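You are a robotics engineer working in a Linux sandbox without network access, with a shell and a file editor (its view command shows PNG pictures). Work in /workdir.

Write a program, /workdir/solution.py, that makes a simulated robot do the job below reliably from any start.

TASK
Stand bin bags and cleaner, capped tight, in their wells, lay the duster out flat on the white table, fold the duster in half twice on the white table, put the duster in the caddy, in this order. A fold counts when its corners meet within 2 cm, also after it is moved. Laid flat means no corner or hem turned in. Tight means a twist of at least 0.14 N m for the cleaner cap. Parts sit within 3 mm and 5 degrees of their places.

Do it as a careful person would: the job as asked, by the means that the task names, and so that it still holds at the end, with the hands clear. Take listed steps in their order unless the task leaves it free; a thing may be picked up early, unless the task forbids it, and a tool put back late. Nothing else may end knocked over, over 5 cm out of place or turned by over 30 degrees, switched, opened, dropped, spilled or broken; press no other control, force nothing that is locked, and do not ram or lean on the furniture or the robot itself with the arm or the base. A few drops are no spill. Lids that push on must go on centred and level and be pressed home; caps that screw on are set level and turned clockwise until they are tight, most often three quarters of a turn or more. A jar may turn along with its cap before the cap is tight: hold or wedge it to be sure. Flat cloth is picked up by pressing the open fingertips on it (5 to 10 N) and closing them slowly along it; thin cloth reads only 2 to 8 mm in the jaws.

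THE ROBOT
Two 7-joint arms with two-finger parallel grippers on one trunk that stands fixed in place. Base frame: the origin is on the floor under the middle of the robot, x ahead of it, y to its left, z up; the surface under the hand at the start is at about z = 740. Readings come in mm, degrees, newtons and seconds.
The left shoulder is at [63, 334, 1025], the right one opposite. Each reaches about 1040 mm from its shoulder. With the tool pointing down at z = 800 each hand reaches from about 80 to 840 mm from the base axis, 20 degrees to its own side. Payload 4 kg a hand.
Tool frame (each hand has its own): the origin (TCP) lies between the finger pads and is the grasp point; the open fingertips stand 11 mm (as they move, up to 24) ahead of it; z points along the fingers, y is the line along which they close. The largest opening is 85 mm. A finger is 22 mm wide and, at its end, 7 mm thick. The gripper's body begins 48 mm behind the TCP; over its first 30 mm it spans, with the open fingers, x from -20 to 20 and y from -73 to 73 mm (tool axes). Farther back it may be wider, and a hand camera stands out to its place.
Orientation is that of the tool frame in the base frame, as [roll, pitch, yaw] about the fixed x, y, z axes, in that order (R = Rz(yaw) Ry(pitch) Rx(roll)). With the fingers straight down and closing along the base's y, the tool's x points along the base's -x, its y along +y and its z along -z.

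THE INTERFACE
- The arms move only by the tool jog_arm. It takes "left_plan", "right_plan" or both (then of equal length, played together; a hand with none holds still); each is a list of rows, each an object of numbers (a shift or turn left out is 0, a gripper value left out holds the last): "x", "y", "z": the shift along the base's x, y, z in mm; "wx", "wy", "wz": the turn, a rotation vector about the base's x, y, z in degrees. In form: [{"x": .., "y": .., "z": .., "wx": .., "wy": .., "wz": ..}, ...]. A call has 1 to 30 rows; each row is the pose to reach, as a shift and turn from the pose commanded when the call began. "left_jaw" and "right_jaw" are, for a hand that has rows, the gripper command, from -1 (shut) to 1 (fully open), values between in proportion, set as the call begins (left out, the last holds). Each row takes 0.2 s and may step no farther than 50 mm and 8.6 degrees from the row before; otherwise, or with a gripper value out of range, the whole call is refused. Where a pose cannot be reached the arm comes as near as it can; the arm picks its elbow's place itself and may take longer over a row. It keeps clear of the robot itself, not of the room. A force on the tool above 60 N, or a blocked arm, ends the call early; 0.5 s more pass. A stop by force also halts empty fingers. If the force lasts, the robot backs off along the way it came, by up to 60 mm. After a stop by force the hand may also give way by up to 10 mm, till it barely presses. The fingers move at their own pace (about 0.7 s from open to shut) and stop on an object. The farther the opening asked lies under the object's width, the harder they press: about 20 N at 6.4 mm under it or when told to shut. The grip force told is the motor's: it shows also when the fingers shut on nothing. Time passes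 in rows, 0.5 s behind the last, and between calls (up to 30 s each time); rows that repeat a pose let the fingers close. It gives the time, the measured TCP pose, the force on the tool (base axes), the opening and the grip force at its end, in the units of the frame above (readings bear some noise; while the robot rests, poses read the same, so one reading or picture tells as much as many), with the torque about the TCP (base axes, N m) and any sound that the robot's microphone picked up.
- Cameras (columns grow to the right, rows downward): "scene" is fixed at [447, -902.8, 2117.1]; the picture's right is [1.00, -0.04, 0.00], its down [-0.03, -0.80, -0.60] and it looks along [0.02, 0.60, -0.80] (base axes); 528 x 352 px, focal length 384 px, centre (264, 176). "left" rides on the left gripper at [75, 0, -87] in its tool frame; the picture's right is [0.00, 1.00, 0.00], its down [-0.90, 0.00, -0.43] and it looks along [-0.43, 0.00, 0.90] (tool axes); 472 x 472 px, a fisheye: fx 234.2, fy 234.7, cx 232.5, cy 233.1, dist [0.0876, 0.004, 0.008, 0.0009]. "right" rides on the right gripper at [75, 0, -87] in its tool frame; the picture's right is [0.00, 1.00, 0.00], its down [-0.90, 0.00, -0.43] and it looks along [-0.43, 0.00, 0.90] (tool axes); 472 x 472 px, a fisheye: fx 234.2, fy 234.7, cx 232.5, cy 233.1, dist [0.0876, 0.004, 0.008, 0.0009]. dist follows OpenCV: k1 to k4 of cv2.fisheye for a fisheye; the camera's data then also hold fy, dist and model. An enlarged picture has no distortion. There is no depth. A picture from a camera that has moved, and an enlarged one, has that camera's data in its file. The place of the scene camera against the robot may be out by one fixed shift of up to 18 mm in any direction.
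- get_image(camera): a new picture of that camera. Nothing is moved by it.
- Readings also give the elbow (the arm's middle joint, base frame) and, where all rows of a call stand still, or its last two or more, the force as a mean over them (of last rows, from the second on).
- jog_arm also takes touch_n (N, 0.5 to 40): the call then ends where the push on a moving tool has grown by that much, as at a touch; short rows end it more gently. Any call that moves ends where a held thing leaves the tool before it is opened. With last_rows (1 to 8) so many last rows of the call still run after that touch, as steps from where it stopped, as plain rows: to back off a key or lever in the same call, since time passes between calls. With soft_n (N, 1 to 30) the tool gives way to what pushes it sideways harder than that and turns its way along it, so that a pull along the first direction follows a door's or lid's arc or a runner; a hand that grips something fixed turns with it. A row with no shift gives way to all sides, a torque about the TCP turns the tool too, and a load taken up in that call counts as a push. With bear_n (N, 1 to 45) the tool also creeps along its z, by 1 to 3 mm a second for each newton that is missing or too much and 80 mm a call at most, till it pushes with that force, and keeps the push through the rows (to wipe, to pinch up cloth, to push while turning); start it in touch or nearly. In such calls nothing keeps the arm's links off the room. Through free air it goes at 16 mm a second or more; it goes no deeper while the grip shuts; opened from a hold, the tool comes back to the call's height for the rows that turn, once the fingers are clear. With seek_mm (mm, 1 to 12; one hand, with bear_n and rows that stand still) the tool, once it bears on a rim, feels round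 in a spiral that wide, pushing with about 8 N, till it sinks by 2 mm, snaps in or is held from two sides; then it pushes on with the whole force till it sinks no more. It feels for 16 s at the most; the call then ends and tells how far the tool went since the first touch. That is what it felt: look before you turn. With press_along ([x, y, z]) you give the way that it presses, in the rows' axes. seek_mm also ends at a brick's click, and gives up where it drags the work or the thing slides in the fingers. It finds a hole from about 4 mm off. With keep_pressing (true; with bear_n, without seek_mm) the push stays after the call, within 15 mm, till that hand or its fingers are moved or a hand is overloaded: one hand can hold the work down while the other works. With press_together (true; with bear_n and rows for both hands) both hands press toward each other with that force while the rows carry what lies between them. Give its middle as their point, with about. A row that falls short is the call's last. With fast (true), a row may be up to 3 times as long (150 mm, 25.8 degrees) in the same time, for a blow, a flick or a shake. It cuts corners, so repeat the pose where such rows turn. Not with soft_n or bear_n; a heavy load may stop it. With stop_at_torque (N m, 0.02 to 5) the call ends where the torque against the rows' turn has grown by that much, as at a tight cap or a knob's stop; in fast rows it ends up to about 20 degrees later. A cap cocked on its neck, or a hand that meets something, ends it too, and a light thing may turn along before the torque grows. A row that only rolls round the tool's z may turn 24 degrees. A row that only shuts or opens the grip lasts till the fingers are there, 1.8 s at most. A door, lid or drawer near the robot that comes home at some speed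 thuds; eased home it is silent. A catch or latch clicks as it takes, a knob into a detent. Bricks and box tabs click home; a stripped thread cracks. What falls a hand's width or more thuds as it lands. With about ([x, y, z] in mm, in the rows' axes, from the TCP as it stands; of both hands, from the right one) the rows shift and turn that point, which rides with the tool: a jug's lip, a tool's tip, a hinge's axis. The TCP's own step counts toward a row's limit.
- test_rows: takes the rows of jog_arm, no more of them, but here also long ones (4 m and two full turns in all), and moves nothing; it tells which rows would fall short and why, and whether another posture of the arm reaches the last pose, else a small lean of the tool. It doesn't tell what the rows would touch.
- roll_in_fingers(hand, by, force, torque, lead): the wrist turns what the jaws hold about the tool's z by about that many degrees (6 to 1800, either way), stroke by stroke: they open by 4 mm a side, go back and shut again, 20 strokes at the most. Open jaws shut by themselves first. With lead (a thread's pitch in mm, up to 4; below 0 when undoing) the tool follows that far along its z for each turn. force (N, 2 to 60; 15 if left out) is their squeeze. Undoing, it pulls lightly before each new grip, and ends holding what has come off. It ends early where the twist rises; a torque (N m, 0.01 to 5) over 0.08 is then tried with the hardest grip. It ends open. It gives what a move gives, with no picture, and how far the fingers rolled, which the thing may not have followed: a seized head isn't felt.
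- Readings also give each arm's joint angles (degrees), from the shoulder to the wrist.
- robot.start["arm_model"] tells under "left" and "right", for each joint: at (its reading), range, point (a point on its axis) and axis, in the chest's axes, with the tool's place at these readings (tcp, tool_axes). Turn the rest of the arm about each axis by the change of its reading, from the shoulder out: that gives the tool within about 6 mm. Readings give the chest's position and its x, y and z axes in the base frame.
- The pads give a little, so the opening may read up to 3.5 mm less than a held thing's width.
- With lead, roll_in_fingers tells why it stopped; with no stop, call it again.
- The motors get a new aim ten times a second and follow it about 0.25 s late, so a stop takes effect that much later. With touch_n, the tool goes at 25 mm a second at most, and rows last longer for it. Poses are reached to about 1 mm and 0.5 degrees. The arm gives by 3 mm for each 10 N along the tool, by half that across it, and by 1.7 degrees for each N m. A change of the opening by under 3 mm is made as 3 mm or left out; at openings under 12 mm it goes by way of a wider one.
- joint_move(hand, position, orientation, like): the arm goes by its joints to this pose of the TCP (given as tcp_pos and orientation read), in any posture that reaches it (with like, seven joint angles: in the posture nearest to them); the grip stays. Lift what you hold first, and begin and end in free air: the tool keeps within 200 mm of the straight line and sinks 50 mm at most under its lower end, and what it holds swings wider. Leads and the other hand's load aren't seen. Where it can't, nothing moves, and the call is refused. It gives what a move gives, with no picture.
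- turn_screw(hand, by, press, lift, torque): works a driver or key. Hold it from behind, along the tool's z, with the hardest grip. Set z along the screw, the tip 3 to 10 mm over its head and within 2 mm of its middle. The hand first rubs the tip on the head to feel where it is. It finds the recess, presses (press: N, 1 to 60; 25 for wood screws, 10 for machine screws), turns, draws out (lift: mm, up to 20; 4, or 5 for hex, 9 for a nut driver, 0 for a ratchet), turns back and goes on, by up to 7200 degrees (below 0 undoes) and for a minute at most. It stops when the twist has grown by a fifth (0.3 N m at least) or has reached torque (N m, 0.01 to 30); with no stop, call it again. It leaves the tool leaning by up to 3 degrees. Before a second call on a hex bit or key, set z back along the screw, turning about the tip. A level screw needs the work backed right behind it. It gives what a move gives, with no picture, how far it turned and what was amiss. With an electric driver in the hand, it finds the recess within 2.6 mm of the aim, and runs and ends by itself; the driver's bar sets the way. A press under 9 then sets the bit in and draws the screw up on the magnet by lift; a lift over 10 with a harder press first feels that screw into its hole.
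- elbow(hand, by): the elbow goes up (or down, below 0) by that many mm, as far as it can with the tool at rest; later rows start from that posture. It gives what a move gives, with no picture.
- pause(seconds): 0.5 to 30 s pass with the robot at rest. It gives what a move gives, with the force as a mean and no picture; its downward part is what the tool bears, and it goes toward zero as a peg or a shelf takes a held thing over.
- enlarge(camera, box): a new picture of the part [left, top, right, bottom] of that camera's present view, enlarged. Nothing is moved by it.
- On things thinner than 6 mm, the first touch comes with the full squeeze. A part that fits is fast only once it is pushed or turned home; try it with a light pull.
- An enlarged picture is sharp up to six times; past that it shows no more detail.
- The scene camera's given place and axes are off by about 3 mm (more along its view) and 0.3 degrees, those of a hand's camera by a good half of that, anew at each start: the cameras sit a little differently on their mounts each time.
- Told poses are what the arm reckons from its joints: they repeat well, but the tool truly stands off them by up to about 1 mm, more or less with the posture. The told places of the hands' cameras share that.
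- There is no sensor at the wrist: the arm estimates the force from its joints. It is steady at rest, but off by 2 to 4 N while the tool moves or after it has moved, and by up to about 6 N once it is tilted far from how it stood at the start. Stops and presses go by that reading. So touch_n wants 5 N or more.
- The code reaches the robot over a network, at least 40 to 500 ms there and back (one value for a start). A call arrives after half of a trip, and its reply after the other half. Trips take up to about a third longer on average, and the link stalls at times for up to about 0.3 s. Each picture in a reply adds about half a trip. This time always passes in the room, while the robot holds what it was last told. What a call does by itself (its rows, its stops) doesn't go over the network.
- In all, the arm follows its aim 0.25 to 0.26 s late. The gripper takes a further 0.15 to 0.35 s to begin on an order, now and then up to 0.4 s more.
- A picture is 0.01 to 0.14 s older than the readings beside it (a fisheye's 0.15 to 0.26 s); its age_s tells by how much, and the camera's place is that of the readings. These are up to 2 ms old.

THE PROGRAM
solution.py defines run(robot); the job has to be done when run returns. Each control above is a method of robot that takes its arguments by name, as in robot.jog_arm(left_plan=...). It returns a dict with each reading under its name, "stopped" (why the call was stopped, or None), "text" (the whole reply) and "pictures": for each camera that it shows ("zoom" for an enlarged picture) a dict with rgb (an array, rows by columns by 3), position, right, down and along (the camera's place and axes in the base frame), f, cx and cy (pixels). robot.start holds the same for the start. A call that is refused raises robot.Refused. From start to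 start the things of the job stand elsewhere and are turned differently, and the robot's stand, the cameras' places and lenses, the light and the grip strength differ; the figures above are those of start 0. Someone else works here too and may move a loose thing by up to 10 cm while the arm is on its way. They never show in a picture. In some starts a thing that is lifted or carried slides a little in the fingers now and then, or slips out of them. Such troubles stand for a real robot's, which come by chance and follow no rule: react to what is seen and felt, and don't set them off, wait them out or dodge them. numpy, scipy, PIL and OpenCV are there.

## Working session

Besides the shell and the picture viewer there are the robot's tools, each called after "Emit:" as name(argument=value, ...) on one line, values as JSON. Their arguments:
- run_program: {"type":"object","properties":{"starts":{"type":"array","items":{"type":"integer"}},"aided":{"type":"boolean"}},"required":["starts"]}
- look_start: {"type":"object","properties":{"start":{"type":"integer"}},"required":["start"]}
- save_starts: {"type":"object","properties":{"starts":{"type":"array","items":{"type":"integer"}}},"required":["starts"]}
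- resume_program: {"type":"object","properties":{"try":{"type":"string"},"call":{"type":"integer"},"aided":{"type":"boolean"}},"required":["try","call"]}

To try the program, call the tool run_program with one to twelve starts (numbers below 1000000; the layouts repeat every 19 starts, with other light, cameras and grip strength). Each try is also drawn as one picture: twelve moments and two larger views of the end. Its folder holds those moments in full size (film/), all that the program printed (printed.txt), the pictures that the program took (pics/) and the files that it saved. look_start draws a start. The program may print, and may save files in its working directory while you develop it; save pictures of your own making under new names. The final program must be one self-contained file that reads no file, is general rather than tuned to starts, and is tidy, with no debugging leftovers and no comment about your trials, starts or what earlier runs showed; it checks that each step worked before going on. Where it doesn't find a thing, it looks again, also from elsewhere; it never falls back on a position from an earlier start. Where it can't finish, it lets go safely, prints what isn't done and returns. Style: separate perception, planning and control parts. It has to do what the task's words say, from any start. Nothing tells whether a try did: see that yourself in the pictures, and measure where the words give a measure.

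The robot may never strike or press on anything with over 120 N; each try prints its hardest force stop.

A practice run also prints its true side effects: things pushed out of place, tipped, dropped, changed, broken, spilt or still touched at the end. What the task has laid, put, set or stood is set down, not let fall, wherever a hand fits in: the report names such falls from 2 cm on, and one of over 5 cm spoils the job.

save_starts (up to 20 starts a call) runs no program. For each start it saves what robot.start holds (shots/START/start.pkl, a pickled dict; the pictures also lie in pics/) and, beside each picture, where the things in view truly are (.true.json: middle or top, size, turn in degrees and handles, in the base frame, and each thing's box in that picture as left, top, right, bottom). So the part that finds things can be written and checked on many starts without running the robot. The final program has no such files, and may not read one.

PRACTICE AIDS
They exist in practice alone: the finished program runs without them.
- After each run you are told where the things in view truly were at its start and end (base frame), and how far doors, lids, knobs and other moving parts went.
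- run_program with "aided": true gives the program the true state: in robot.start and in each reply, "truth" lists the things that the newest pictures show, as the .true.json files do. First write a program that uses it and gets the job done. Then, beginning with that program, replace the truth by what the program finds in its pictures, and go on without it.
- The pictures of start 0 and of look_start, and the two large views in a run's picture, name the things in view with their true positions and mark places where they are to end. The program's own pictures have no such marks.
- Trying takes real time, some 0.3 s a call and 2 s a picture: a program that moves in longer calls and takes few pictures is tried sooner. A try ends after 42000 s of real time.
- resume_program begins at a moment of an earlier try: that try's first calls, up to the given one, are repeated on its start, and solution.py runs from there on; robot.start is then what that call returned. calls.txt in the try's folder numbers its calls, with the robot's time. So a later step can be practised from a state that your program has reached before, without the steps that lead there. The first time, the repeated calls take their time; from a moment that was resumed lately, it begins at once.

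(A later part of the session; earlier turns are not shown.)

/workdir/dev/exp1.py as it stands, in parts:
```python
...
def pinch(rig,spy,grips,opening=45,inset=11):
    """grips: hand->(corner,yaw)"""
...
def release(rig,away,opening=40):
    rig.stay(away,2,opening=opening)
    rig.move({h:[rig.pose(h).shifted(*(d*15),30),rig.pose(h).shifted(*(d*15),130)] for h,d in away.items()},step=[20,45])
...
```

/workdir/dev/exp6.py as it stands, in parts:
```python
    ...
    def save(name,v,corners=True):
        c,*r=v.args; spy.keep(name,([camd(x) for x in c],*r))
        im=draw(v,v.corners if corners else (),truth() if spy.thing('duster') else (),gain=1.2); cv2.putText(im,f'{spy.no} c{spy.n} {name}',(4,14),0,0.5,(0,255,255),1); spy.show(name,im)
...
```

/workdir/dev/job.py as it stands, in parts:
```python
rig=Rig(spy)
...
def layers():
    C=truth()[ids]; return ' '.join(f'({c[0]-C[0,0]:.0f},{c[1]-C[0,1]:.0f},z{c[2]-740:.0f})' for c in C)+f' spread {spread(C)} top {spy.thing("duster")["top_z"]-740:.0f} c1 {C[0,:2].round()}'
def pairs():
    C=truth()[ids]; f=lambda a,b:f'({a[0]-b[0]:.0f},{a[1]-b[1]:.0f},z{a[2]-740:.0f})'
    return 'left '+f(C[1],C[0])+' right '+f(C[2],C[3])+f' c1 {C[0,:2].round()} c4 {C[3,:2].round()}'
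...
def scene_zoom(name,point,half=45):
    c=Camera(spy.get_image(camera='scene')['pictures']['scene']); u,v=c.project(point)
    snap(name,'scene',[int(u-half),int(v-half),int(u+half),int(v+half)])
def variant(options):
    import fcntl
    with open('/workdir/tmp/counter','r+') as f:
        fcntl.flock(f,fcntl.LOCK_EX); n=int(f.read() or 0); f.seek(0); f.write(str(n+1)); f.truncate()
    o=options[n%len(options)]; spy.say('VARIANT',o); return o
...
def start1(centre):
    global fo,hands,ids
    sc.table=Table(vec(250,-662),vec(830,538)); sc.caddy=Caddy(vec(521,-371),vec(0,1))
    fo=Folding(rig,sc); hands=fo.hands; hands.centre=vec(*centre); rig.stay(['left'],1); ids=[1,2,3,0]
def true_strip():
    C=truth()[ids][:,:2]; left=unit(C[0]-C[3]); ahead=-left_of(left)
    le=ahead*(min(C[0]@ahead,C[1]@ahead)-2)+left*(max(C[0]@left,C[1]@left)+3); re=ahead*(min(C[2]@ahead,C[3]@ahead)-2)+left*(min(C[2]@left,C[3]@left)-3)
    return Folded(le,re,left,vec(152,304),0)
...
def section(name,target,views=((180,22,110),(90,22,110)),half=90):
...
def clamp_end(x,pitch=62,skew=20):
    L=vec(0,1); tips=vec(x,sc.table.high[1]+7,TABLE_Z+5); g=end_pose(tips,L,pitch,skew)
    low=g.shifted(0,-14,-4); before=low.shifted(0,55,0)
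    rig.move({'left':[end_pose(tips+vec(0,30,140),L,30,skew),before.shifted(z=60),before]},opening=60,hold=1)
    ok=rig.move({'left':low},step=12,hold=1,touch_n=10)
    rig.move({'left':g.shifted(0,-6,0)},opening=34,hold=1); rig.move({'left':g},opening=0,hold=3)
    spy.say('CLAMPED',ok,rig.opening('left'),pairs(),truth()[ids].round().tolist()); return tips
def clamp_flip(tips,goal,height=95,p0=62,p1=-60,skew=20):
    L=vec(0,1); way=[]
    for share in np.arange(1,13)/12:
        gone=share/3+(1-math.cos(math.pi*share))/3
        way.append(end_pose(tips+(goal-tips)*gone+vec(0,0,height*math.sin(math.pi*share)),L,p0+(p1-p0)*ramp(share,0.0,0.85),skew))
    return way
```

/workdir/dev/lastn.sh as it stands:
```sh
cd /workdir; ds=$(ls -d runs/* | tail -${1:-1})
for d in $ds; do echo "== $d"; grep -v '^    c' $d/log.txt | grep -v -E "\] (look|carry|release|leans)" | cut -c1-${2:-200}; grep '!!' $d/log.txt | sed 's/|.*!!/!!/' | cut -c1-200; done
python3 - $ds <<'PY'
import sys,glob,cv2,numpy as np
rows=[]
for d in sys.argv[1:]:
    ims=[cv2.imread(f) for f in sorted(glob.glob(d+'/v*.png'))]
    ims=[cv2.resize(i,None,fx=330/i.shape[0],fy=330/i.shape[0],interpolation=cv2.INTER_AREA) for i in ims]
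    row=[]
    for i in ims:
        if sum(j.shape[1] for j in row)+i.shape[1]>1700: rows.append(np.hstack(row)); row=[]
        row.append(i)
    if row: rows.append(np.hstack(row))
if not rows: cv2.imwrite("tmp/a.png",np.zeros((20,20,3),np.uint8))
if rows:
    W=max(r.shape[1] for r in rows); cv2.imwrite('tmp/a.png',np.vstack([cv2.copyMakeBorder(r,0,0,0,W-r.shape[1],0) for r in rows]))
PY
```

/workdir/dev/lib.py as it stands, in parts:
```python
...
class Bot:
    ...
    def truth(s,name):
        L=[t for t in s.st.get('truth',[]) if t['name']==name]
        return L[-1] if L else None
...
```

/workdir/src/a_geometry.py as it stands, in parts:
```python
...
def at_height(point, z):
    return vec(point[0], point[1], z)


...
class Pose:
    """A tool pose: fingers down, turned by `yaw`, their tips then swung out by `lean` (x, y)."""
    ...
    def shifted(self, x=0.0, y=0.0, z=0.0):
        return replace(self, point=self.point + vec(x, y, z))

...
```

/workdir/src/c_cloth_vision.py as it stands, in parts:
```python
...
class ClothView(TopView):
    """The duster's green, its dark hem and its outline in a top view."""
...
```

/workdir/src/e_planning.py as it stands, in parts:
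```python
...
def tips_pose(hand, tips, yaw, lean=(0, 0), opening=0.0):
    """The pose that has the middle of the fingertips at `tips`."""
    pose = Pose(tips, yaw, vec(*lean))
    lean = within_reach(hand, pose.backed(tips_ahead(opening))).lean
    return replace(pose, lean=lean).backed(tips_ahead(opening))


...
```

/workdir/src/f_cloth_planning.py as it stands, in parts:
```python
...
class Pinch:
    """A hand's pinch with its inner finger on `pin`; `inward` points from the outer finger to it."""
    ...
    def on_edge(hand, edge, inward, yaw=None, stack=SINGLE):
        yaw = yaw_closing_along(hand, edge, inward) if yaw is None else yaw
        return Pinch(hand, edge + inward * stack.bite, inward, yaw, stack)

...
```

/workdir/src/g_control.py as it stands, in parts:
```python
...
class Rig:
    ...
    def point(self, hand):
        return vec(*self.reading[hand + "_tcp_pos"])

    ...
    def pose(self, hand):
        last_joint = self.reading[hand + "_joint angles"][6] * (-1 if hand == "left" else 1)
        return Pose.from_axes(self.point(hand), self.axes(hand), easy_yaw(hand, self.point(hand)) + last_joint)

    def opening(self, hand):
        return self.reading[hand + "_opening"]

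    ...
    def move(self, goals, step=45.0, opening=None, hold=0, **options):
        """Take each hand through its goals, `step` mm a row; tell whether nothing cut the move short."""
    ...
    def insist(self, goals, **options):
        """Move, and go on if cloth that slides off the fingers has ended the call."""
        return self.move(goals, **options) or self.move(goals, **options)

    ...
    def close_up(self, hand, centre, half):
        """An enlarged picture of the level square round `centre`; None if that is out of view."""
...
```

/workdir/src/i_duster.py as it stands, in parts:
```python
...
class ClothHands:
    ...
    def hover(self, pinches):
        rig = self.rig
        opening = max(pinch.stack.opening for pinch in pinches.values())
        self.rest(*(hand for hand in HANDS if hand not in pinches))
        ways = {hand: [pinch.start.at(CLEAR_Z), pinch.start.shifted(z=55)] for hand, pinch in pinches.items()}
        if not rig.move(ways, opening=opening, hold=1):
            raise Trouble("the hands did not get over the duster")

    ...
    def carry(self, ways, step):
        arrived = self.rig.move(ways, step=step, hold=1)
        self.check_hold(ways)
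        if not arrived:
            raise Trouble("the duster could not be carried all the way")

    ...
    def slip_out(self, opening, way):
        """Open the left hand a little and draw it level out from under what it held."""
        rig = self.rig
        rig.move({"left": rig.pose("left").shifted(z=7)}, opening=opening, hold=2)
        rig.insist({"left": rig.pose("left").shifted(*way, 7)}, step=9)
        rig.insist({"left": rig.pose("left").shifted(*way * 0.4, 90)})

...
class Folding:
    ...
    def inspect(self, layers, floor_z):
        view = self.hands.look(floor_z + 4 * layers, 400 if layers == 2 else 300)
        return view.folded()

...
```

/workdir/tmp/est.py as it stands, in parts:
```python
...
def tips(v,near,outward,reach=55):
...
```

Emit:
resume_program(try="044_start1", call=193, aided=true)

```text
start 1: the program ran to its end; ended at 468 s after 31 calls; force stops 0; side effects: bag roll on the floor; picture: runs/072_start1/film.png
truly, at the start (base frame, mm): cleaner bottle middle [336.0, -506.0, 810.0], turned 162.0 degrees; bin bag roll middle [316.0, -121.0, 800.0], turned 118.0 degrees; cleaner cap middle [328.0, -226.0, 750.0], turned -66.0 degrees; duster middle [457.0, 269.0, 761.0], its own corners [[342.0, 227.0, 769.0], [453.0, 182.0, 748.0], [472.0, 230.0, 788.0], [485.0, 421.0, 743.0]], 31% lying open; white table top [540.0, -60.0, 740.0], turned -90.0 degrees; caddy top [520.0, -330.0, 744.0], turned -90.0 degrees; rag middle [471.0, -829.0, 752.0], its own corners [[425.0, -764.0, 743.0], [420.0, -775.0, 749.0], [398.0, -780.0, 743.0], [413.0, -769.0, 758.0]], 31% lying open; order thirteen bag middle [660.0, -800.0, 868.0], turned -87.0 degrees; order fifteen bag middle [660.0, -925.0, 868.0], turned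 -85.0 degrees
truly, at the end (base frame, mm): cleaner bottle middle [336.0, -506.0, 810.0], turned 162.0 degrees; cleaner cap middle [328.0, -226.0, 750.0], turned -66.0 degrees; duster middle [507.0, 338.0, 753.0], its own corners [[443.0, 265.0, 746.0], [431.0, 287.0, 766.0], [435.0, 265.0, 762.0], [437.0, 271.0, 747.0]], 27% lying open; white table top [540.0, -60.0, 740.0], turned -90.0 degrees; caddy top [520.0, -330.0, 744.0], turned -90.0 degrees; caddy middle [520.0, -370.0, 762.0], turned -90.0 degrees
truly, parts that move: door lever turns from 0 (shut) to 40 (open) degrees: -0 at the start, -0 to -0 on the way, -0 at the end
```

```bash
cd /workdir && sh dev/lastn.sh 1 260
```

```text
== runs/072_start1
[1 t=404 r=1] START left (-2,3,z8) right (-5,6,z7) c1 [447. 168.] c4 [ 443. -131.]
[11 t=431 r=58] DRAGGED left (-1,5,z-2) right (-6,6,z7) c1 [446. 558.] c4 [444. 262.] [[446.0, 558.0, 734.0], [445.0, 563.0, 738.0], [438.0, 268.0, 747.0], [444.0, 262.0, 746.0]]
[15 t=442 r=68] CLAMPED True 4.7 left (-5,4,z7) right (-6,6,z7) c1 [451. 564.] c4 [443. 266.] [[451.0, 564.0, 742.0], [446.0, 568.0, 747.0], [437.0, 272.0, 747.0], [443.0, 266.0, 746.0]]
[17 t=442 r=73] 21.0 54.520315459777976 [494.52031546 290.         769.        ]
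[18 t=447 r=91]  top left (-23,-31,z129) right (-6,6,z7) c1 [462. 450.] c4 [443. 266.]
[21 t=452 r=111]  held (0,0,z59) (-16,-26,z30) (-15,-25,z7) (-9,-30,z6) spread 31 top 59 c1 [452. 296.]
[26 t=458 r=126] FOLD2 (0,0,z26) (4,-22,z22) (6,-16,z7) (12,-22,z6) spread 25 top 32 c1 [431. 287.]
```

View /workdir/tmp/a.png

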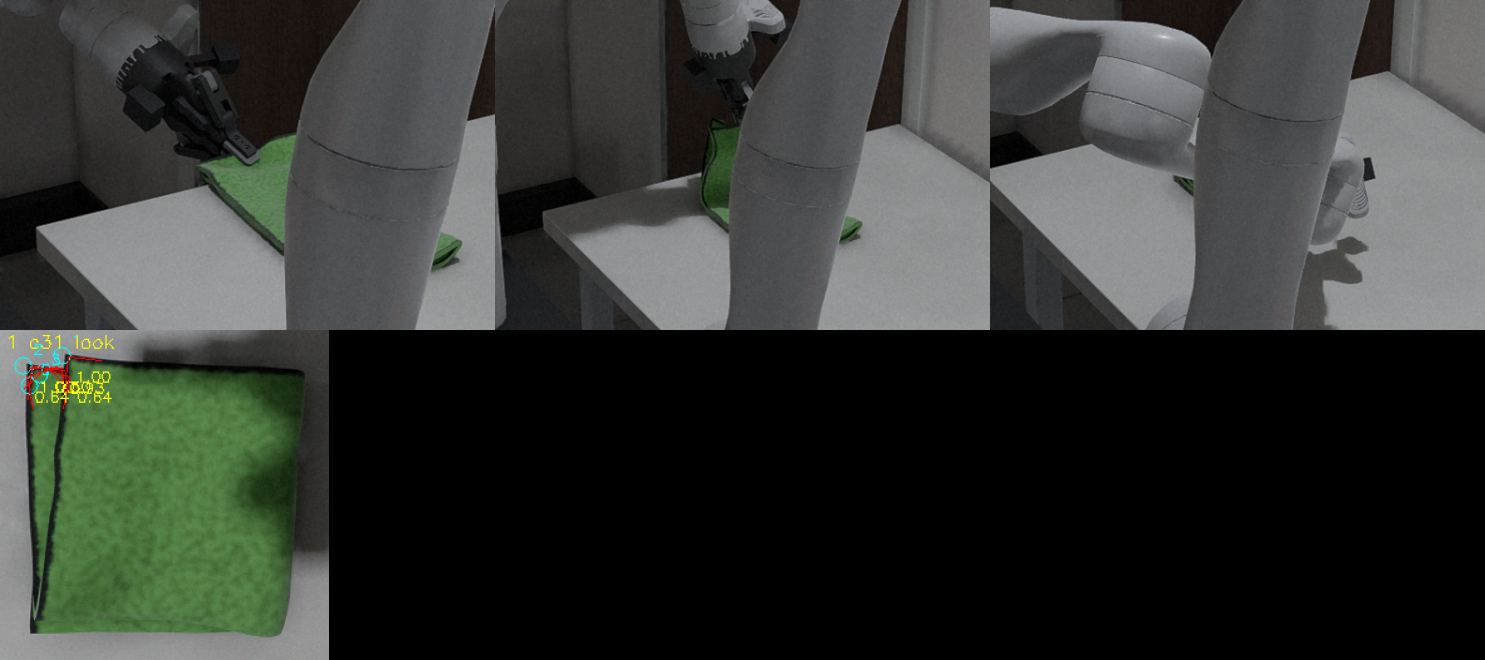

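```bash
cd /workdir && cat >> dev/job.py <<'EOF'
def fold_under(strip,lean=0,along=66,over=0,stack=DOUBLE,pics=True):
    p=Pinch.on_edge('left',strip.left_end+strip.ahead*along,-strip.left,stack=stack)
    hands.hover({'left':p}); hands.pinch({'left':p}); spy.say('  pinched',pairs(),rig.opening('left'))
    L=strip.left; e=strip.left_end+strip.ahead*along+L*60
    W=lambda rows:{'left':[tips_pose('left',at_height(e+L*a,TABLE_Z+z),p.yaw,L*l) for a,z,l in rows]}
    hands.carry(W(((-135,90,0.2*lean),(-180,190,0.6*lean),(-150,265,lean),(0,275,lean))),step=30); spy.say('  hung',pairs())
    if pics: scene_zoom('hung',rig.point('left')-vec(0,0,130),50)
    hands.carry(W(((-20,235,lean),(-70,205,lean))),step=18); spy.say('  touched',pairs())
    hands.carry(W(((-130,150,lean),(-175,110,0))),step=20); spy.say('  laid',pairs())
    m=e-strip.ahead*20-L*80; c=rig.close_up('left',at_height(m,TABLE_Z+8),110); v=ClothView([c],m,110,TABLE_Z+8,0.7); save('mid',v,False)
    C=truth()[ids][:,:2]; end=(C[2]+C[3])/2+vec(-3,3); e=end+strip.ahead*along
    hands.carry(W(((-150,112,0),(-110,98,0),(-75,65,0),(over-stack.bite-4,40,0),(over-stack.bite,26,0))),step=20); spy.say('  held',layers())
    hands.centre=end+vec(73,-73); hands.release({'left':L},replace(stack,drop=0),66); spy.say('FOLD2',layers())
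EOF
cat > tmp/trials.py <<'EOF'
exec(open('/workdir/dev/job.py').read())
start1((470,0)); spy.say('START',pairs()); REST['right']=Pose(vec(300,-520,1050),180.)
fold_under(true_strip())
fo.inspect(4,TABLE_Z)
EOF
```

```text
(no output)
```

Emit:
resume_program(try="044_start1", call=193, aided=true)

```text
start 1: the program ran to its end; ended at 456 s after 30 calls; force stops 0; side effects: bag roll on the floor; picture: runs/073_start1/film.png
truly, at the start (base frame, mm): cleaner bottle middle [336.0, -506.0, 810.0], turned 162.0 degrees; bin bag roll middle [316.0, -121.0, 800.0], turned 118.0 degrees; cleaner cap middle [328.0, -226.0, 750.0], turned -66.0 degrees; duster middle [457.0, 269.0, 761.0], its own corners [[342.0, 227.0, 769.0], [453.0, 182.0, 748.0], [472.0, 230.0, 788.0], [485.0, 421.0, 743.0]], 31% lying open; white table top [540.0, -60.0, 740.0], turned -90.0 degrees; caddy top [520.0, -330.0, 744.0], turned -90.0 degrees; rag middle [471.0, -829.0, 752.0], its own corners [[425.0, -764.0, 743.0], [420.0, -775.0, 749.0], [398.0, -780.0, 743.0], [413.0, -769.0, 758.0]], 31% lying open; order thirteen bag middle [660.0, -800.0, 868.0], turned -87.0 degrees; order fifteen bag middle [660.0, -925.0, 868.0], turned -85.0 degrees
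truly, at the end (base frame, mm): cleaner bottle middle [336.0, -506.0, 810.0], turned 162.0 degrees; cleaner cap middle [328.0, -226.0, 750.0], turned -66.0 degrees; duster middle [505.0, 147.0, 754.0], its own corners [[456.0, 249.0, 743.0], [455.0, 208.0, 758.0], [444.0, 207.0, 762.0], [425.0, 202.0, 747.0]], 29% lying open; white table top [540.0, -60.0, 740.0], turned -90.0 degrees; caddy top [520.0, -330.0, 744.0], turned -90.0 degrees; caddy middle [520.0, -370.0, 762.0], turned -90.0 degrees
```

```bash
cd /workdir && sh dev/lastn.sh 1 260
```

```text
== runs/073_start1
[1 t=404 r=1] START left (-2,3,z8) right (-5,6,z7) c1 [447. 168.] c4 [ 443. -131.]
[10 t=424 r=51] pinch {'left': ([508.0, 119.0], -91, 179, 2, 5.8)} [[443,-130,746],[460,125,770],[457,119,777],[438,-124,747]] open=0.47 top=788
[10 t=424 r=51]   pinched left (-3,-6,z37) right (-5,6,z7) c1 [460. 125.] c4 [ 443. -130.] 5.8
[11 t=429 r=72]   hung left (-3,-5,z291) right (1,-5,z26) c1 [463. 237.] c4 [429. 202.]
[14 t=432 r=88]   touched left (-3,-7,z220) right (0,-19,z4) c1 [462. 167.] c4 [430. 212.]
[15 t=435 r=97]   laid left (-3,-8,z127) right (-32,-45,z6) c1 [460.  64.] c4 [459. 240.]
[18 t=439 r=113]   held (0,0,z43) (-6,-8,z47) (-34,19,z7) (-4,64,z3) spread 72 top 56 c1 [461. 176.]
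[24 t=450 r=145] FOLD2 (0,0,z18) (-11,-1,z22) (-30,-6,z7) (1,41,z3) spread 56 top 37 c1 [455. 208.]
```

View /workdir/tmp/a.png

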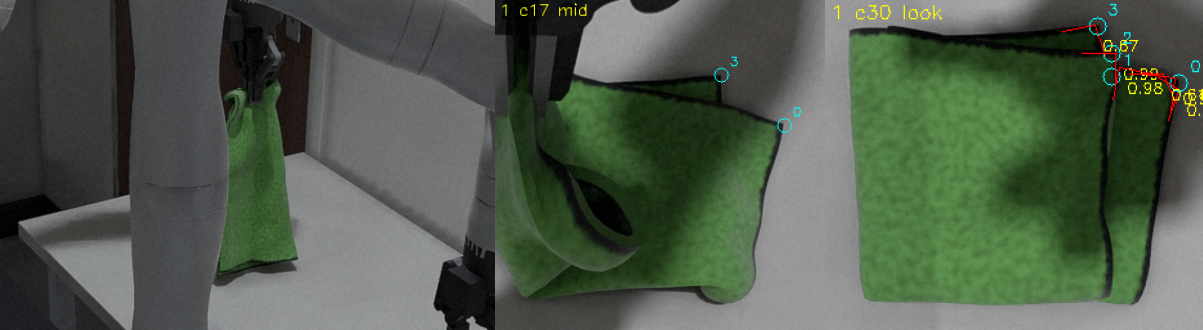

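```bash
cd /workdir && for s in 0 3 4 5 9 10 12 16; do echo "== $s"; grep -v '^    c' runs/066_start$s/log.txt | grep -E "FLAT|FOLD1|FOLD2|TRAY|_slide_to|_clamp" | cut -c1-210; done
```

```text
== 0
[808 t=1428 r=5698] FLAT [2, 3, 0, 1] [[1.1, -1.3], [1.4, -2.1], [-1.7, 1.3], [-0.2, -1.6]] [[360,-17,748],[653,-12,751],[661,266,743],[376,278,743]] open=0.97 top=754
[831 t=1477 r=5892] FOLD1 left (-5,-1,z11) right (-7,-5,z13) c1 [420. 314.] c4 [422.  22.] ends [412. 315.] [413.  16.] turn 0.3 size [154. 302.] area 0.525
[855 t=1522 r=6031] FOLD2 (0,0,z3) (-6,0,z8) (6,7,z24) (3,-12,z35) spread 19 top 43 c1 [419. 315.] ends [415. 321.] [410. 170.] turn -2.6 size [151. 156.] area 0.258
[877 t=1556 r=6104] _slide_to_edge (374, '(0,0,z-5) (-6,0,z-1) (1,8,z15) (-1,-11,z30) spread 19 top 43 c1 [328. 363.]') [[329,371,755],[327,352,770],[328,363,735],[322,363,739]] open=0.27 top=783
[881 t=1567 r=6132] _clamp (9.6, '(0,0,z14) (-7,2,z19) (0,12,z25) (0,-2,z21) spread 14 top 43 c1 [327. 356.]') [[327,368,765],[327,354,761],[327,356,754],[320,358,759]] open=0.26 top=783
[893 t=1593 r=6253] TRAY (0,0,z7) (-4,-1,z11) (1,3,z29) (-2,-17,z38) spread 20 top 46 c1 [ 552. -125.] ends [ 543. -127.] [ 570. -276.] turn 11.3 size [151. 162.] area 0.246 Caddy(middle=array([ 620., -221.]), 
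== 3
[311 t=575 r=1849] FLAT [2, 1, 0, 3] [[-0.9, 1.1], [0.0, 0.4], [1.8, 4.0], [-1.4, -1.6]] [[308,-74,743],[319,222,743],[600,215,759],[599,-67,744]] open=0.98 top=759
[334 t=624 r=2087] FOLD1 left (-42,10,z6) right (-6,7,z8) c1 [430. 245.] c4 [382. -36.] ends [384. 263.] [376. -34.] turn -0.1 size [150. 298.] area 0.479
[358 t=672 r=2271] FOLD2 (0,0,z3) (-45,12,z4) (-46,14,z30) (-41,6,z38) spread 48 top 45 c1 [430. 245.] ends [382. 266.] [375. 113.] turn -1.7 size [152. 163.] area 0.258
[378 t=710 r=2402] _slide_to_edge RAISED the robot refused joint_move (it found no way there; nothing moved)
  File "/workdir/src/i_duster.py", line 242, in _slide_to_edge
== 4
[287 t=475 r=1443] FLAT [3, 0, 1, 2] [[-3.6, -2.8], [-0.4, 0.2], [-0.3, 0.3], [-4.1, -1.6]] [[433,222,747],[422,-68,750],[717,-85,743],[726,211,743]] open=1.0 top=752
[310 t=520 r=1664] FOLD1 left (-2,7,z15) right (-10,6,z11) c1 [473. 260.] c4 [478. -34.] ends [467. 267.] [467. -35.] turn 0.6 size [152. 312.] area 0.530
[334 t=562 r=1829] FOLD2 (0,0,z6) (-2,7,z13) (0,14,z23) (8,-4,z27) spread 20 top 50 c1 [472. 261.] ends [468. 277.] [461. 119.] turn -2.3 size [152. 162.] area 0.272
[356 t=595 r=1927] _slide_to_edge (369, '(0,0,z2) (-3,7,z7) (-1,16,z20) (7,-3,z25) spread 21 top 51 c1 [378. 352.]') [[375,359,747],[377,368,760],[385,349,765],[378,352,742]] open=0.27 top=791
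[360 t=606 r=1956] _clamp (8.8, '(0,0,z12) (-5,9,z17) (-2,17,z25) (5,3,z19) spread 17 top 50 c1 [380. 347.]') [[375,356,757],[378,364,765],[385,350,759],[380,347,752]] open=0.26 top=790
[373 t=631 r=2096] TRAY (0,0,z8) (-5,7,z16) (-5,12,z28) (2,-6,z37) spread 19 top 47 c1 [ 601. -186.] ends [ 586. -175.] [ 618. -336.] turn 12.6 size [154. 170.] area 0.269 Caddy(middle=array([ 669.75, -270.75])
== 5
[310 t=511 r=1563] FLAT [2, 3, 0, 1] [[0.3, -1.2], [-0.1, -1.4], [0.6, 0.5], [-0.1, 0.0]] [[358,-171,751],[644,-168,755],[651,122,743],[357,126,743]] open=1.0 top=755
[333 t=561 r=1840] FOLD1 left (-5,1,z14) right (-5,-2,z18) c1 [420. 162.] c4 [ 424. -132.] ends [413. 165.] [ 417. -134.] turn 0.4 size [155. 307.] area 0.536
[357 t=605 r=2007] FOLD2 (0,0,z3) (-5,1,z8) (5,10,z26) (2,-11,z34) spread 21 top 39 c1 [418. 161.] ends [414. 173.] [413.  18.] turn -0.7 size [153. 160.] area 0.268
[380 t=641 r=2113] _slide_to_edge (373, '(0,0,z-2) (-6,1,z2) (2,11,z23) (0,-9,z33) spread 20 top 38 c1 [327. 359.]') [[329,370,763],[327,350,773],[327,359,738],[321,360,742]] open=0.26 top=778
[384 t=653 r=2150] _clamp (8.0, '(0,0,z13) (-6,2,z16) (1,17,z24) (0,1,z19) spread 17 top 39 c1 [327. 353.]') [[328,370,764],[327,354,759],[327,353,753],[321,355,756]] open=0.26 top=779
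[397 t=682 r=2321] TRAY (0,0,z15) (-5,1,z20) (-1,12,z35) (-1,-12,z44) spread 24 top 49 c1 [ 553. -282.] ends [ 544. -271.] [ 569. -430.] turn 10.0 size [153. 171.] area 0.259 Caddy(middle=array([ 620.  , -369.7
== 9
[343 t=604 r=1973] FLAT [2, 3, 0, 1] [[3.2, -1.0], [1.1, -2.3], [2.4, 1.4], [0.7, -0.9]] [[309,-170,744],[603,-161,749],[601,123,743],[308,126,743]] open=1.0 top=752
[366 t=658 r=2257] FOLD1 left (-11,2,z14) right (-10,-2,z10) c1 [387. 162.] c4 [ 386. -129.] ends [376. 166.] [ 376. -134.] turn -0.2 size [153. 308.] area 0.533
[390 t=702 r=2428] FOLD2 (0,0,z3) (-11,1,z8) (-9,15,z24) (-4,-4,z31) spread 20 top 41 c1 [385. 158.] ends [376. 175.] [372.  20.] turn -0.4 size [152. 159.] area 0.272
[412 t=738 r=2539] _slide_to_edge (368, '(0,0,z0) (-11,2,z4) (-11,16,z19) (-6,-2,z27) spread 19 top 40 c1 [281. 352.]') [[270,368,759],[275,350,767],[281,352,740],[270,354,744]] open=0.26 top=780
[416 t=750 r=2567] _clamp (8.8, '(0,0,z11) (-13,3,z13) (-12,21,z21) (-9,4,z19) spread 24 top 40 c1 [283. 347.]') [[271,368,761],[274,351,759],[283,347,751],[270,350,753]] open=0.26 top=780
[431 t=778 r=2713] TRAY (0,0,z7) (-12,1,z11) (-16,8,z24) (-9,-9,z33) spread 18 top 40 c1 [ 508. -278.] ends [ 492. -270.] [ 523. -422.] turn 12.3 size [151. 156.] area 0.262 Caddy(middle=array([ 571.5, -371. ])
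== 10
[430 t=816 r=2908] FLAT [0, 1, 2, 3] [[-2.0, -0.8], [-0.3, 0.1], [-1.8, 1.8], [0.6, 0.3]] [[612,122,749],[317,120,743],[321,-168,743],[614,-171,743]] open=1.0 top=754
[453 t=866 r=3140] FOLD1 left (-7,4,z7) right (-8,1,z5) c1 [383. 162.] c4 [ 385. -131.] ends [374. 167.] [ 372. -133.] turn -0.1 size [156. 307.] area 0.535
[477 t=913 r=3297] FOLD2 (0,0,z3) (-7,4,z8) (1,17,z23) (-2,-26,z22) spread 43 top 43 c1 [379. 158.] ends [371. 177.] [374.  18.] turn 2.0 size [154. 161.] area 0.272
[497 t=951 r=3433] _slide_to_edge RAISED the robot refused joint_move (it found no way there; nothing moved)
  File "/workdir/src/i_duster.py", line 242, in _slide_to_edge
== 12
[303 t=515 r=1517] FLAT [2, 3, 0, 1] [[0.6, -1.1], [-0.1, -1.7], [0.4, -1.0], [0.5, -0.3]] [[306,-17,746],[600,-15,743],[610,265,743],[325,279,743]] open=0.99 top=756
[326 t=566 r=1794] FOLD1 left (-6,-3,z13) right (-5,-10,z14) c1 [381. 311.] c4 [381.  21.] ends [373. 310.] [373.  10.] turn 0.1 size [158. 305.] area 0.532
[351 t=609 r=1965] FOLD2 (0,0,z3) (-7,-4,z7) (5,10,z22) (-10,-42,z20) spread 54 top 40 c1 [379. 309.] ends [374. 315.] [371. 148.] turn -0.5 size [155. 174.] area 0.277
[374 t=642 r=2069] _slide_to_edge (370, '(0,0,z-3) (-6,-4,z-1) (2,10,z13) (-13,-43,z13) spread 55 top 40 c1 [274. 363.]') [[276,373,753],[261,320,753],[274,363,737],[268,359,739]] open=0.28 top=780
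[378 t=653 r=2096] _clamp (6.7, '(0,0,z16) (-8,-2,z18) (-1,15,z24) (-14,-33,z11) spread 50 top 39 c1 [274. 356.]') [[273,371,764],[260,323,751],[274,356,756],[266,354,758]] open=0.27 top=779
[393 t=681 r=2239] TRAY (0,0,z7) (-5,-4,z12) (7,8,z22) (174,-96,z15) spread 201 top 77 c1 [ 500. -126.] ends [ 493. -124.] [ 536. -284.] turn 11.8 size [161. 190.] area 0.281 Caddy(middle=array([ 569.75, -222. 
== 16
[448 t=801 r=2622] FLAT [2, 3, 0, 1] [[3.1, 0.1], [-0.8, -0.6], [-0.1, 0.2], [-0.4, 0.3]] [[432,-117,743],[725,-117,743],[725,179,743],[432,167,743]] open=0.99 top=752
[471 t=851 r=2844] FOLD1 left (-13,-2,z17) right (-10,-2,z11) c1 [482. 215.] c4 [478. -79.] ends [468. 217.] [466. -82.] turn -0.3 size [155. 305.] area 0.530
[495 t=896 r=3000] FOLD2 (0,0,z7) (-12,-3,z11) (-2,11,z31) (2,-5,z30) spread 17 top 38 c1 [477. 212.] ends [470. 227.] [464.  71.] turn -2.8 size [156. 159.] area 0.267
[518 t=935 r=3116] _slide_to_edge (370, '(0,0,z1) (-11,-2,z3) (-2,15,z22) (2,-3,z25) spread 19 top 38 c1 [378. 354.]') [[376,369,762],[380,351,765],[378,354,741],[367,352,743]] open=0.27 top=778
[522 t=946 r=3144] _clamp (8.8, '(0,0,z11) (-11,-2,z14) (-1,21,z21) (1,3,z19) spread 25 top 39 c1 [378. 349.]') [[377,370,761],[379,352,759],[378,349,751],[367,347,754]] open=0.26 top=779
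[535 t=973 r=3309] TRAY (0,0,z16) (-9,-9,z19) (0,12,z34) (4,-7,z39) spread 23 top 45 c1 [ 598. -230.] ends [ 583. -222.] [ 620. -370.] turn 13.7 size [151. 163.] area 0.251 Caddy(middle=array([ 669.  , -320.25]
```

```bash
cd /workdir && for d in runs/04[0-9]_* runs/05*_* runs/06[0-57-9]_* runs/07[01]_*; do l=$(grep -v '^    c' $d/log.txt | grep -E "VARIANT|FOLD|PRESS|FEED|EASE|FENCE|REHANG" | cut -d']' -f2- | cut -c1-110); [ -n "$l" ] && echo "== $d" && echo "$l"; done | head -120
```

```text
== runs/040_start1
 FOLD1 [-12.   3.  -3.] [-11.   7.  -4.]
 FOLD2 [[-15, 7, 4], [-14, 4, -13], [-4, -11, -12], [0, 0, 0]] 21
== runs/041_start1
 FOLD1 [-10.   3.  -6.] [-8.  5. -5.]
 FOLD2 [[-15, 12, -7], [-14, 7, -23], [-5, -15, -45], [0, 0, 0]] 29
== runs/042_start1
 FOLD1 [-11.   3.  -5.] [-7.  6. -6.]
 FOLD2 [[-9, 16, -15], [-5, 6, -26], [5, -11, -25], [0, 0, 0]] 30
== runs/043_start1
 FOLD1 [-10.   3.  -6.] [-7.  6. -5.]
== runs/044_start1
 FOLD1 (array([-2.,  3.,  5.]), array([-5.,  6.,  1.]))
 FOLD2 ([(11, -5, 3), (-25, 6, 3), (12, -6, 9), (2, 4, 17)], 38)
== runs/045_start1
 FOLD1 (array([-3.,  3.,  5.]), array([-8.,  7.,  0.]))
 FOLD2 ([(-34, -34, 3), (40, -37, 3), (-5, 37, 3), (0, 34, 9)], 86)
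== runs/046_start1
 VARIANT {'two': True, 'stack': Stack(layers=2, bite=54, drop=4, ridge=10)}
 FOLD2 (0,0,z3) (-3,4,z8) (-9,30,z24) (0,6,z37) spread 31 top 42 c1 [445. 153.]
 FOLD2 (0,0,z3) (-3,4,z8) (-9,30,z25) (0,6,z37) spread 31 top 42 c1 [445. 153.]
== runs/047_start1
 VARIANT {'two': False, 'stack': Stack(layers=2, bite=54, drop=4, ridge=10)}
 FOLD2 (0,0,z3) (-1,5,z8) (4,9,z25) (1,-26,z39) spread 35 top 60 c1 [449. 171.]
 FOLD2 (0,0,z3) (-1,5,z8) (4,9,z25) (1,-26,z39) spread 35 top 60 c1 [449. 171.]
== runs/050_start1
 FOLD1 ('left', '(7,11,z15)', 'right', '(-19,18,z19)')
 FOLD2 (0,0,z3) (7,10,z7) (-14,11,z12) (-3,-11,z38) spread 25 top 39 c1 [332. 120.]
 PRESS (0,0,z3) (7,11,z7) (-14,12,z12) (-4,-3,z33) spread 21 top 39 c1 [332. 120.]
== runs/051_start1
 EASED ('left', '(7,11,z15)', 'right', '(-21,21,z16)')
 FOLD2 (0,0,z3) (3,12,z9) (2,13,z15) (31,2,z38) spread 31 top 49 c1 [320. 106.]
 PRESS (0,0,z3) (3,12,z9) (2,13,z15) (29,7,z32) spread 30 top 46 c1 [320. 107.]
== runs/052_start1
 VARIANT 0
 REHANG second 13 (0,0,z4) (7,28,z4) (11,33,z9) (3,16,z18) spread 35 top 43 c1 [414. 143.]
 REHANG second 35 (0,0,z5) (7,37,z3) (12,50,z8) (-3,23,z13) spread 51 top 44 c1 [410. 126.]
== runs/053_start1
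 VARIANT 1
 REHANG first 13 (0,0,z3) (5,27,z3) (-1,22,z8) (-1,18,z20) spread 27 top 37 c1 [424. 145.]
 REHANG first 13 (0,0,z3) (14,26,z3) (6,26,z7) (5,22,z15) spread 30 top 38 c1 [424. 146.]
== runs/054_start1
 VARIANT 2
 FENCE (0,0,z3) (10,28,z3) (10,35,z7) (3,26,z13) spread 36 top 39 c1 [415. 112.]
 FENCE (0,0,z3) (9,30,z3) (6,34,z8) (1,25,z14) spread 35 top 35 c1 [414.  94.]
== runs/056_start1
 FOLD1 ('left', '(7,-12,z24)', 'right', '(-13,20,z31)')
 FOLD2 (0,0,z3) (1,-10,z11) (-4,14,z11) (2,-7,z38) spread 25 top 45 c1 [316. 131.]
== runs/058_start1
 FOLD2 (0,0,z3) (-2,4,z8) (0,1,z22) (2,-14,z33) spread 18 top 37 c1 [447. 164.]
== runs/059_start1
 VARIANT 0
== runs/060_start1
 VARIANT 1
== runs/061_start1
 VARIANT 2
== runs/067_start1
 FOLD2 (0,0,z3) (-4,17,z4) (1,14,z20) (6,-7,z35) spread 26 top 38 c1 [445. 154.]
== runs/070_start1
 VARIANT (-7, 0)
 FOLD1 -7 0 left (-2,5,z8) right (-7,6,z7) c1 [380. 162.] c4 [ 380. -135.]
 FOLD2 (0,0,z3) (-2,5,z7) (5,19,z20) (11,-5,z33) spread 25 top 39 c1 [378. 157.]
== runs/071_start1
 VARIANT (-5, 5)
 FOLD1 -5 5 left (-4,6,z8) right (-7,6,z6) c1 [381. 161.] c4 [ 381. -136.]
 FOLD2 (0,0,z3) (-3,5,z8) (4,41,z5) (8,21,z32) spread 41 top 37 c1 [379. 158.]
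```

```bash
cd /workdir && sed -n '200,210p' runs/072_start1/calls.txt | cut -c1-120; cat >> dev/job.py <<'EOF'
def edge_flip(along,height=95,over=0,z=29,skew=20,p1=-60,film=False):
    s=true_strip(); tips=clamp_end(s.left_end[0]+along,skew=skew)
    C=truth()[ids]; bite=(C[0,1]+C[1,1])/2-tips[1]; along=tips[0]-(C[0,0]+C[1,0])/2
    goal=vec((C[2,0]+C[3,0])/2+along,(C[2,1]+C[3,1])/2+bite-over,TABLE_Z+z)
    W=clamp_flip(tips,goal,height,skew=skew,p1=p1)
    hands.carry({'left':W[:6]},step=25); spy.say(' top',pairs())
    hands.carry({'left':W[6:]},step=25); spy.say(' held',layers())
    hands.slip_out(26,vec(-math.sin(math.radians(skew)),-1)*45); spy.say('FOLD2',layers())
    hands.centre=goal[:2]+vec(70-along,50); return fo.inspect(4,TABLE_Z)
EOF
echo -n 0 > tmp/counter
cat > tmp/trials.py <<'EOF'
exec(open('/workdir/dev/job.py').read())
start1((470,0)); spy.say('START',pairs())
edge_flip(variant([14,30]))
EOF
```

```text
200 419.0 s jog_arm
201 420.8 s jog_arm
202 427.7 s jog_arm
203 428.9 s jog_arm
204 430.9 s jog_arm
205 435.8 s jog_arm
206 439.1 s jog_arm
207 440.4 s jog_arm
208 442.0 s jog_arm
209 442.4 s get_image
210 443.1 s enlarge
```

Emit:
resume_program(try="072_start1", call=204, aided=true)

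```text
start 1: the program ran to its end; ended at 466 s after 15 calls; force stops 0; side effects: bag roll on the floor; picture: runs/074_start1/film.png
truly, at the start (base frame, mm): cleaner bottle middle [336.0, -506.0, 810.0], turned 162.0 degrees; bin bag roll middle [316.0, -121.0, 800.0], turned 118.0 degrees; cleaner cap middle [328.0, -226.0, 750.0], turned -66.0 degrees; duster middle [457.0, 269.0, 761.0], its own corners [[342.0, 227.0, 769.0], [453.0, 182.0, 748.0], [472.0, 230.0, 788.0], [485.0, 421.0, 743.0]], 31% lying open; white table top [540.0, -60.0, 740.0], turned -90.0 degrees; caddy top [520.0, -330.0, 744.0], turned -90.0 degrees; rag middle [471.0, -829.0, 752.0], its own corners [[425.0, -764.0, 743.0], [420.0, -775.0, 749.0], [398.0, -780.0, 743.0], [413.0, -769.0, 758.0]], 31% lying open; order thirteen bag middle [660.0, -800.0, 868.0], turned -87.0 degrees; order fifteen bag middle [660.0, -925.0, 868.0], turned -85.0 degrees
truly, at the end (base frame, mm): cleaner bottle middle [336.0, -506.0, 810.0], turned 162.0 degrees; cleaner cap middle [328.0, -226.0, 750.0], turned -66.0 degrees; duster middle [502.0, 335.0, 754.0], its own corners [[445.0, 255.0, 746.0], [434.0, 277.0, 764.0], [438.0, 256.0, 758.0], [438.0, 261.0, 747.0]], 27% lying open; white table top [540.0, -60.0, 740.0], turned -90.0 degrees; caddy top [520.0, -330.0, 744.0], turned -90.0 degrees; caddy middle [520.0, -370.0, 762.0], turned -90.0 degrees
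```

Emit:
resume_program(try="072_start1", call=204, aided=true)

```text
start 1: the program ran to its end; ended at 466 s after 15 calls; force stops 0; side effects: bag roll on the floor; picture: runs/075_start1/film.png
truly, at the start (base frame, mm): cleaner bottle middle [336.0, -506.0, 810.0], turned 162.0 degrees; bin bag roll middle [316.0, -121.0, 800.0], turned 118.0 degrees; cleaner cap middle [328.0, -226.0, 750.0], turned -66.0 degrees; duster middle [457.0, 269.0, 761.0], its own corners [[342.0, 227.0, 769.0], [453.0, 182.0, 748.0], [472.0, 230.0, 788.0], [485.0, 421.0, 743.0]], 31% lying open; white table top [540.0, -60.0, 740.0], turned -90.0 degrees; caddy top [520.0, -330.0, 744.0], turned -90.0 degrees; rag middle [471.0, -829.0, 752.0], its own corners [[425.0, -764.0, 743.0], [420.0, -775.0, 749.0], [398.0, -780.0, 743.0], [413.0, -769.0, 758.0]], 31% lying open; order thirteen bag middle [660.0, -800.0, 868.0], turned -87.0 degrees; order fifteen bag middle [660.0, -925.0, 868.0], turned -85.0 degrees
truly, at the end (base frame, mm): cleaner bottle middle [336.0, -506.0, 810.0], turned 162.0 degrees; cleaner cap middle [328.0, -226.0, 750.0], turned -66.0 degrees; duster middle [504.0, 337.0, 754.0], its own corners [[443.0, 262.0, 746.0], [435.0, 277.0, 767.0], [439.0, 258.0, 760.0], [436.0, 268.0, 747.0]], 28% lying open; white table top [540.0, -60.0, 740.0], turned -90.0 degrees; caddy top [520.0, -330.0, 744.0], turned -90.0 degrees; caddy middle [520.0, -370.0, 762.0], turned -90.0 degrees
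```

```bash
cd /workdir && sh dev/lastn.sh 2 260
```

```text
== runs/074_start1
[1 t=432 r=1] START left (-1,5,z-2) right (-6,6,z7) c1 [446. 558.] c4 [444. 262.]
[1 t=432 r=1] VARIANT 14
[5 t=443 r=9] CLAMPED True 4.7 left (-2,10,z17) right (-7,7,z7) c1 [447. 552.] c4 [442. 265.] [[447.0, 552.0, 749.0], [445.0, 562.0, 757.0], [435.0, 272.0, 747.0], [442.0, 265.0, 746.0]]
[6 t=447 r=21]  top left (-2,-3,z129) right (-6,7,z7) c1 [443. 413.] c4 [442. 264.]
[7 t=451 r=32]  held (0,0,z35) (-1,-6,z37) (-1,-9,z7) (5,-15,z6) spread 16 top 42 c1 [439. 271.]
[10 t=456 r=40] FOLD2 (0,0,z24) (4,-21,z18) (4,-16,z7) (11,-22,z6) spread 25 top 38 c1 [434. 277.]
== runs/075_start1
[1 t=432 r=1] START left (-1,5,z-2) right (-6,6,z7) c1 [446. 558.] c4 [444. 262.]
[1 t=432 r=1] VARIANT 30
[5 t=443 r=10] CLAMPED True 5.0 left (-1,7,z18) right (-6,6,z7) c1 [447. 556.] c4 [441. 266.] [[447.0, 556.0, 751.0], [446.0, 563.0, 758.0], [435.0, 272.0, 747.0], [441.0, 266.0, 746.0]]
[6 t=447 r=24]  top left (0,-4,z129) right (-6,5,z7) c1 [442. 414.] c4 [441. 266.]
[7 t=451 r=37]  held (0,0,z37) (0,-5,z37) (-2,-5,z7) (4,-10,z6) spread 11 top 40 c1 [439. 272.]
[10 t=456 r=46] FOLD2 (0,0,z27) (4,-19,z20) (1,-9,z7) (8,-15,z6) spread 19 top 42 c1 [435. 277.]
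```

View /workdir/tmp/a.png

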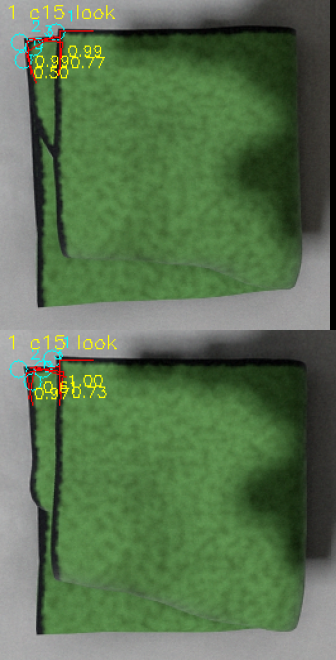

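```bash
cd /workdir && echo -n 0 > tmp/counter
cat > tmp/trials.py <<'EOF'
exec(open('/workdir/dev/job.py').read())
start1((470,0)); spy.say('START',layers())
v=variant([0,1,2])
if v==1: spy.pause(seconds=20); spy.say('waited',layers())
if v==2:
    for d in (-25,-25,25,25): rig.move({'left':rig.pose('left').shifted(y=d)},step=10); spy.say('roll',d,layers())
rig.move({'left':rig.pose('left').shifted(z=3)},opening=14,hold=3); spy.say('open14',layers(),rig.opening('left'))
rig.move({'left':rig.pose('left').shifted(z=4)},opening=24,hold=3); spy.say('open24',layers())
for i in range(3): rig.insist({'left':rig.pose('left').shifted(-17,0,1)},step=8); spy.say('side',layers())
rig.insist({'left':rig.pose('left').shifted(-20,0,80)}); spy.say('FOLD2',layers())
C=truth()[ids]; section('sec',C[0,:2]+vec(0,70),views=((180,22,110),))
EOF
```

```text
(no output)
```

Emit:
resume_program(try="075_start1", call=211, aided=true)

```text
start 1: the program ran to its end; ended at 471 s after 9 calls; force stops 0; side effects: bag roll on the floor; picture: runs/076_start1/film.png
truly, at the start (base frame, mm): cleaner bottle middle [336.0, -506.0, 810.0], turned 162.0 degrees; bin bag roll middle [316.0, -121.0, 800.0], turned 118.0 degrees; cleaner cap middle [328.0, -226.0, 750.0], turned -66.0 degrees; duster middle [457.0, 269.0, 761.0], its own corners [[342.0, 227.0, 769.0], [453.0, 182.0, 748.0], [472.0, 230.0, 788.0], [485.0, 421.0, 743.0]], 31% lying open; white table top [540.0, -60.0, 740.0], turned -90.0 degrees; caddy top [520.0, -330.0, 744.0], turned -90.0 degrees; rag middle [471.0, -829.0, 752.0], its own corners [[425.0, -764.0, 743.0], [420.0, -775.0, 749.0], [398.0, -780.0, 743.0], [413.0, -769.0, 758.0]], 31% lying open; order thirteen bag middle [660.0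, -800.0, 868.0], turned -87.0 degrees; order fifteen bag middle [660.0, -925.0, 868.0], turned -85.0 degrees
truly, at the end (base frame, mm): cleaner bottle middle [336.0, -506.0, 810.0], turned 162.0 degrees; cleaner cap middle [328.0, -226.0, 750.0], turned -66.0 degrees; duster middle [504.0, 337.0, 754.0], its own corners [[443.0, 262.0, 746.0], [435.0, 277.0, 766.0], [438.0, 259.0, 759.0], [436.0, 268.0, 747.0]], 28% lying open; white table top [540.0, -60.0, 740.0], turned -90.0 degrees; caddy top [520.0, -330.0, 744.0], turned -90.0 degrees; caddy middle [520.0, -370.0, 762.0], turned -90.0 degrees
```

Emit:
resume_program(try="075_start1", call=211, aided=true)

```text
start 1: the program ran to its end; ended at 491 s after 10 calls; force stops 0; side effects: bag roll on the floor; picture: runs/077_start1/film.png
truly, at the start (base frame, mm): cleaner bottle middle [336.0, -506.0, 810.0], turned 162.0 degrees; bin bag roll middle [316.0, -121.0, 800.0], turned 118.0 degrees; cleaner cap middle [328.0, -226.0, 750.0], turned -66.0 degrees; duster middle [457.0, 269.0, 761.0], its own corners [[342.0, 227.0, 769.0], [453.0, 182.0, 748.0], [472.0, 230.0, 788.0], [485.0, 421.0, 743.0]], 31% lying open; white table top [540.0, -60.0, 740.0], turned -90.0 degrees; caddy top [520.0, -330.0, 744.0], turned -90.0 degrees; rag middle [471.0, -829.0, 752.0], its own corners [[425.0, -764.0, 743.0], [420.0, -775.0, 749.0], [398.0, -780.0, 743.0], [413.0, -769.0, 758.0]], 31% lying open; order thirteen bag middle [660.0, -800.0, 868.0], turned -87.0 degrees; order fifteen bag middle [660.0, -925.0, 868.0], turned -85.0 degrees
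truly, at the end (base frame, mm): cleaner bottle middle [336.0, -506.0, 810.0], turned 162.0 degrees; cleaner cap middle [328.0, -226.0, 750.0], turned -66.0 degrees; duster middle [504.0, 337.0, 754.0], its own corners [[443.0, 262.0, 746.0], [435.0, 277.0, 766.0], [438.0, 259.0, 759.0], [436.0, 268.0, 747.0]], 28% lying open; white table top [540.0, -60.0, 740.0], turned -90.0 degrees; caddy top [520.0, -330.0, 744.0], turned -90.0 degrees; caddy middle [520.0, -370.0, 762.0], turned -90.0 degrees
```

Emit:
resume_program(try="075_start1", call=211, aided=true)

```text
start 1: the program ran to its end; ended at 477 s after 13 calls; force stops 0; side effects: bag roll on the floor; picture: runs/078_start1/film.png
truly, at the start (base frame, mm): cleaner bottle middle [336.0, -506.0, 810.0], turned 162.0 degrees; bin bag roll middle [316.0, -121.0, 800.0], turned 118.0 degrees; cleaner cap middle [328.0, -226.0, 750.0], turned -66.0 degrees; duster middle [457.0, 269.0, 761.0], its own corners [[342.0, 227.0, 769.0], [453.0, 182.0, 748.0], [472.0, 230.0, 788.0], [485.0, 421.0, 743.0]], 31% lying open; white table top [540.0, -60.0, 740.0], turned -90.0 degrees; caddy top [520.0, -330.0, 744.0], turned -90.0 degrees; rag middle [471.0, -829.0, 752.0], its own corners [[425.0, -764.0, 743.0], [420.0, -775.0, 749.0], [398.0, -780.0, 743.0], [413.0, -769.0, 758.0]], 31% lying open; order thirteen bag middle [660.0, -800.0, 868.0], turned -87.0 degrees; order fifteen bag middle [660.0, -925.0, 868.0], turned -85.0 degrees
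truly, at the end (base frame, mm): cleaner bottle middle [336.0, -506.0, 810.0], turned 162.0 degrees; cleaner cap middle [328.0, -226.0, 750.0], turned -66.0 degrees; duster middle [508.0, 327.0, 755.0], its own corners [[440.0, 269.0, 744.0], [428.0, 270.0, 766.0], [425.0, 258.0, 754.0], [434.0, 275.0, 746.0]], 27% lying open; white table top [540.0, -60.0, 740.0], turned -90.0 degrees; caddy top [520.0, -330.0, 744.0], turned -90.0 degrees; caddy middle [520.0, -370.0, 762.0], turned -90.0 degrees
```

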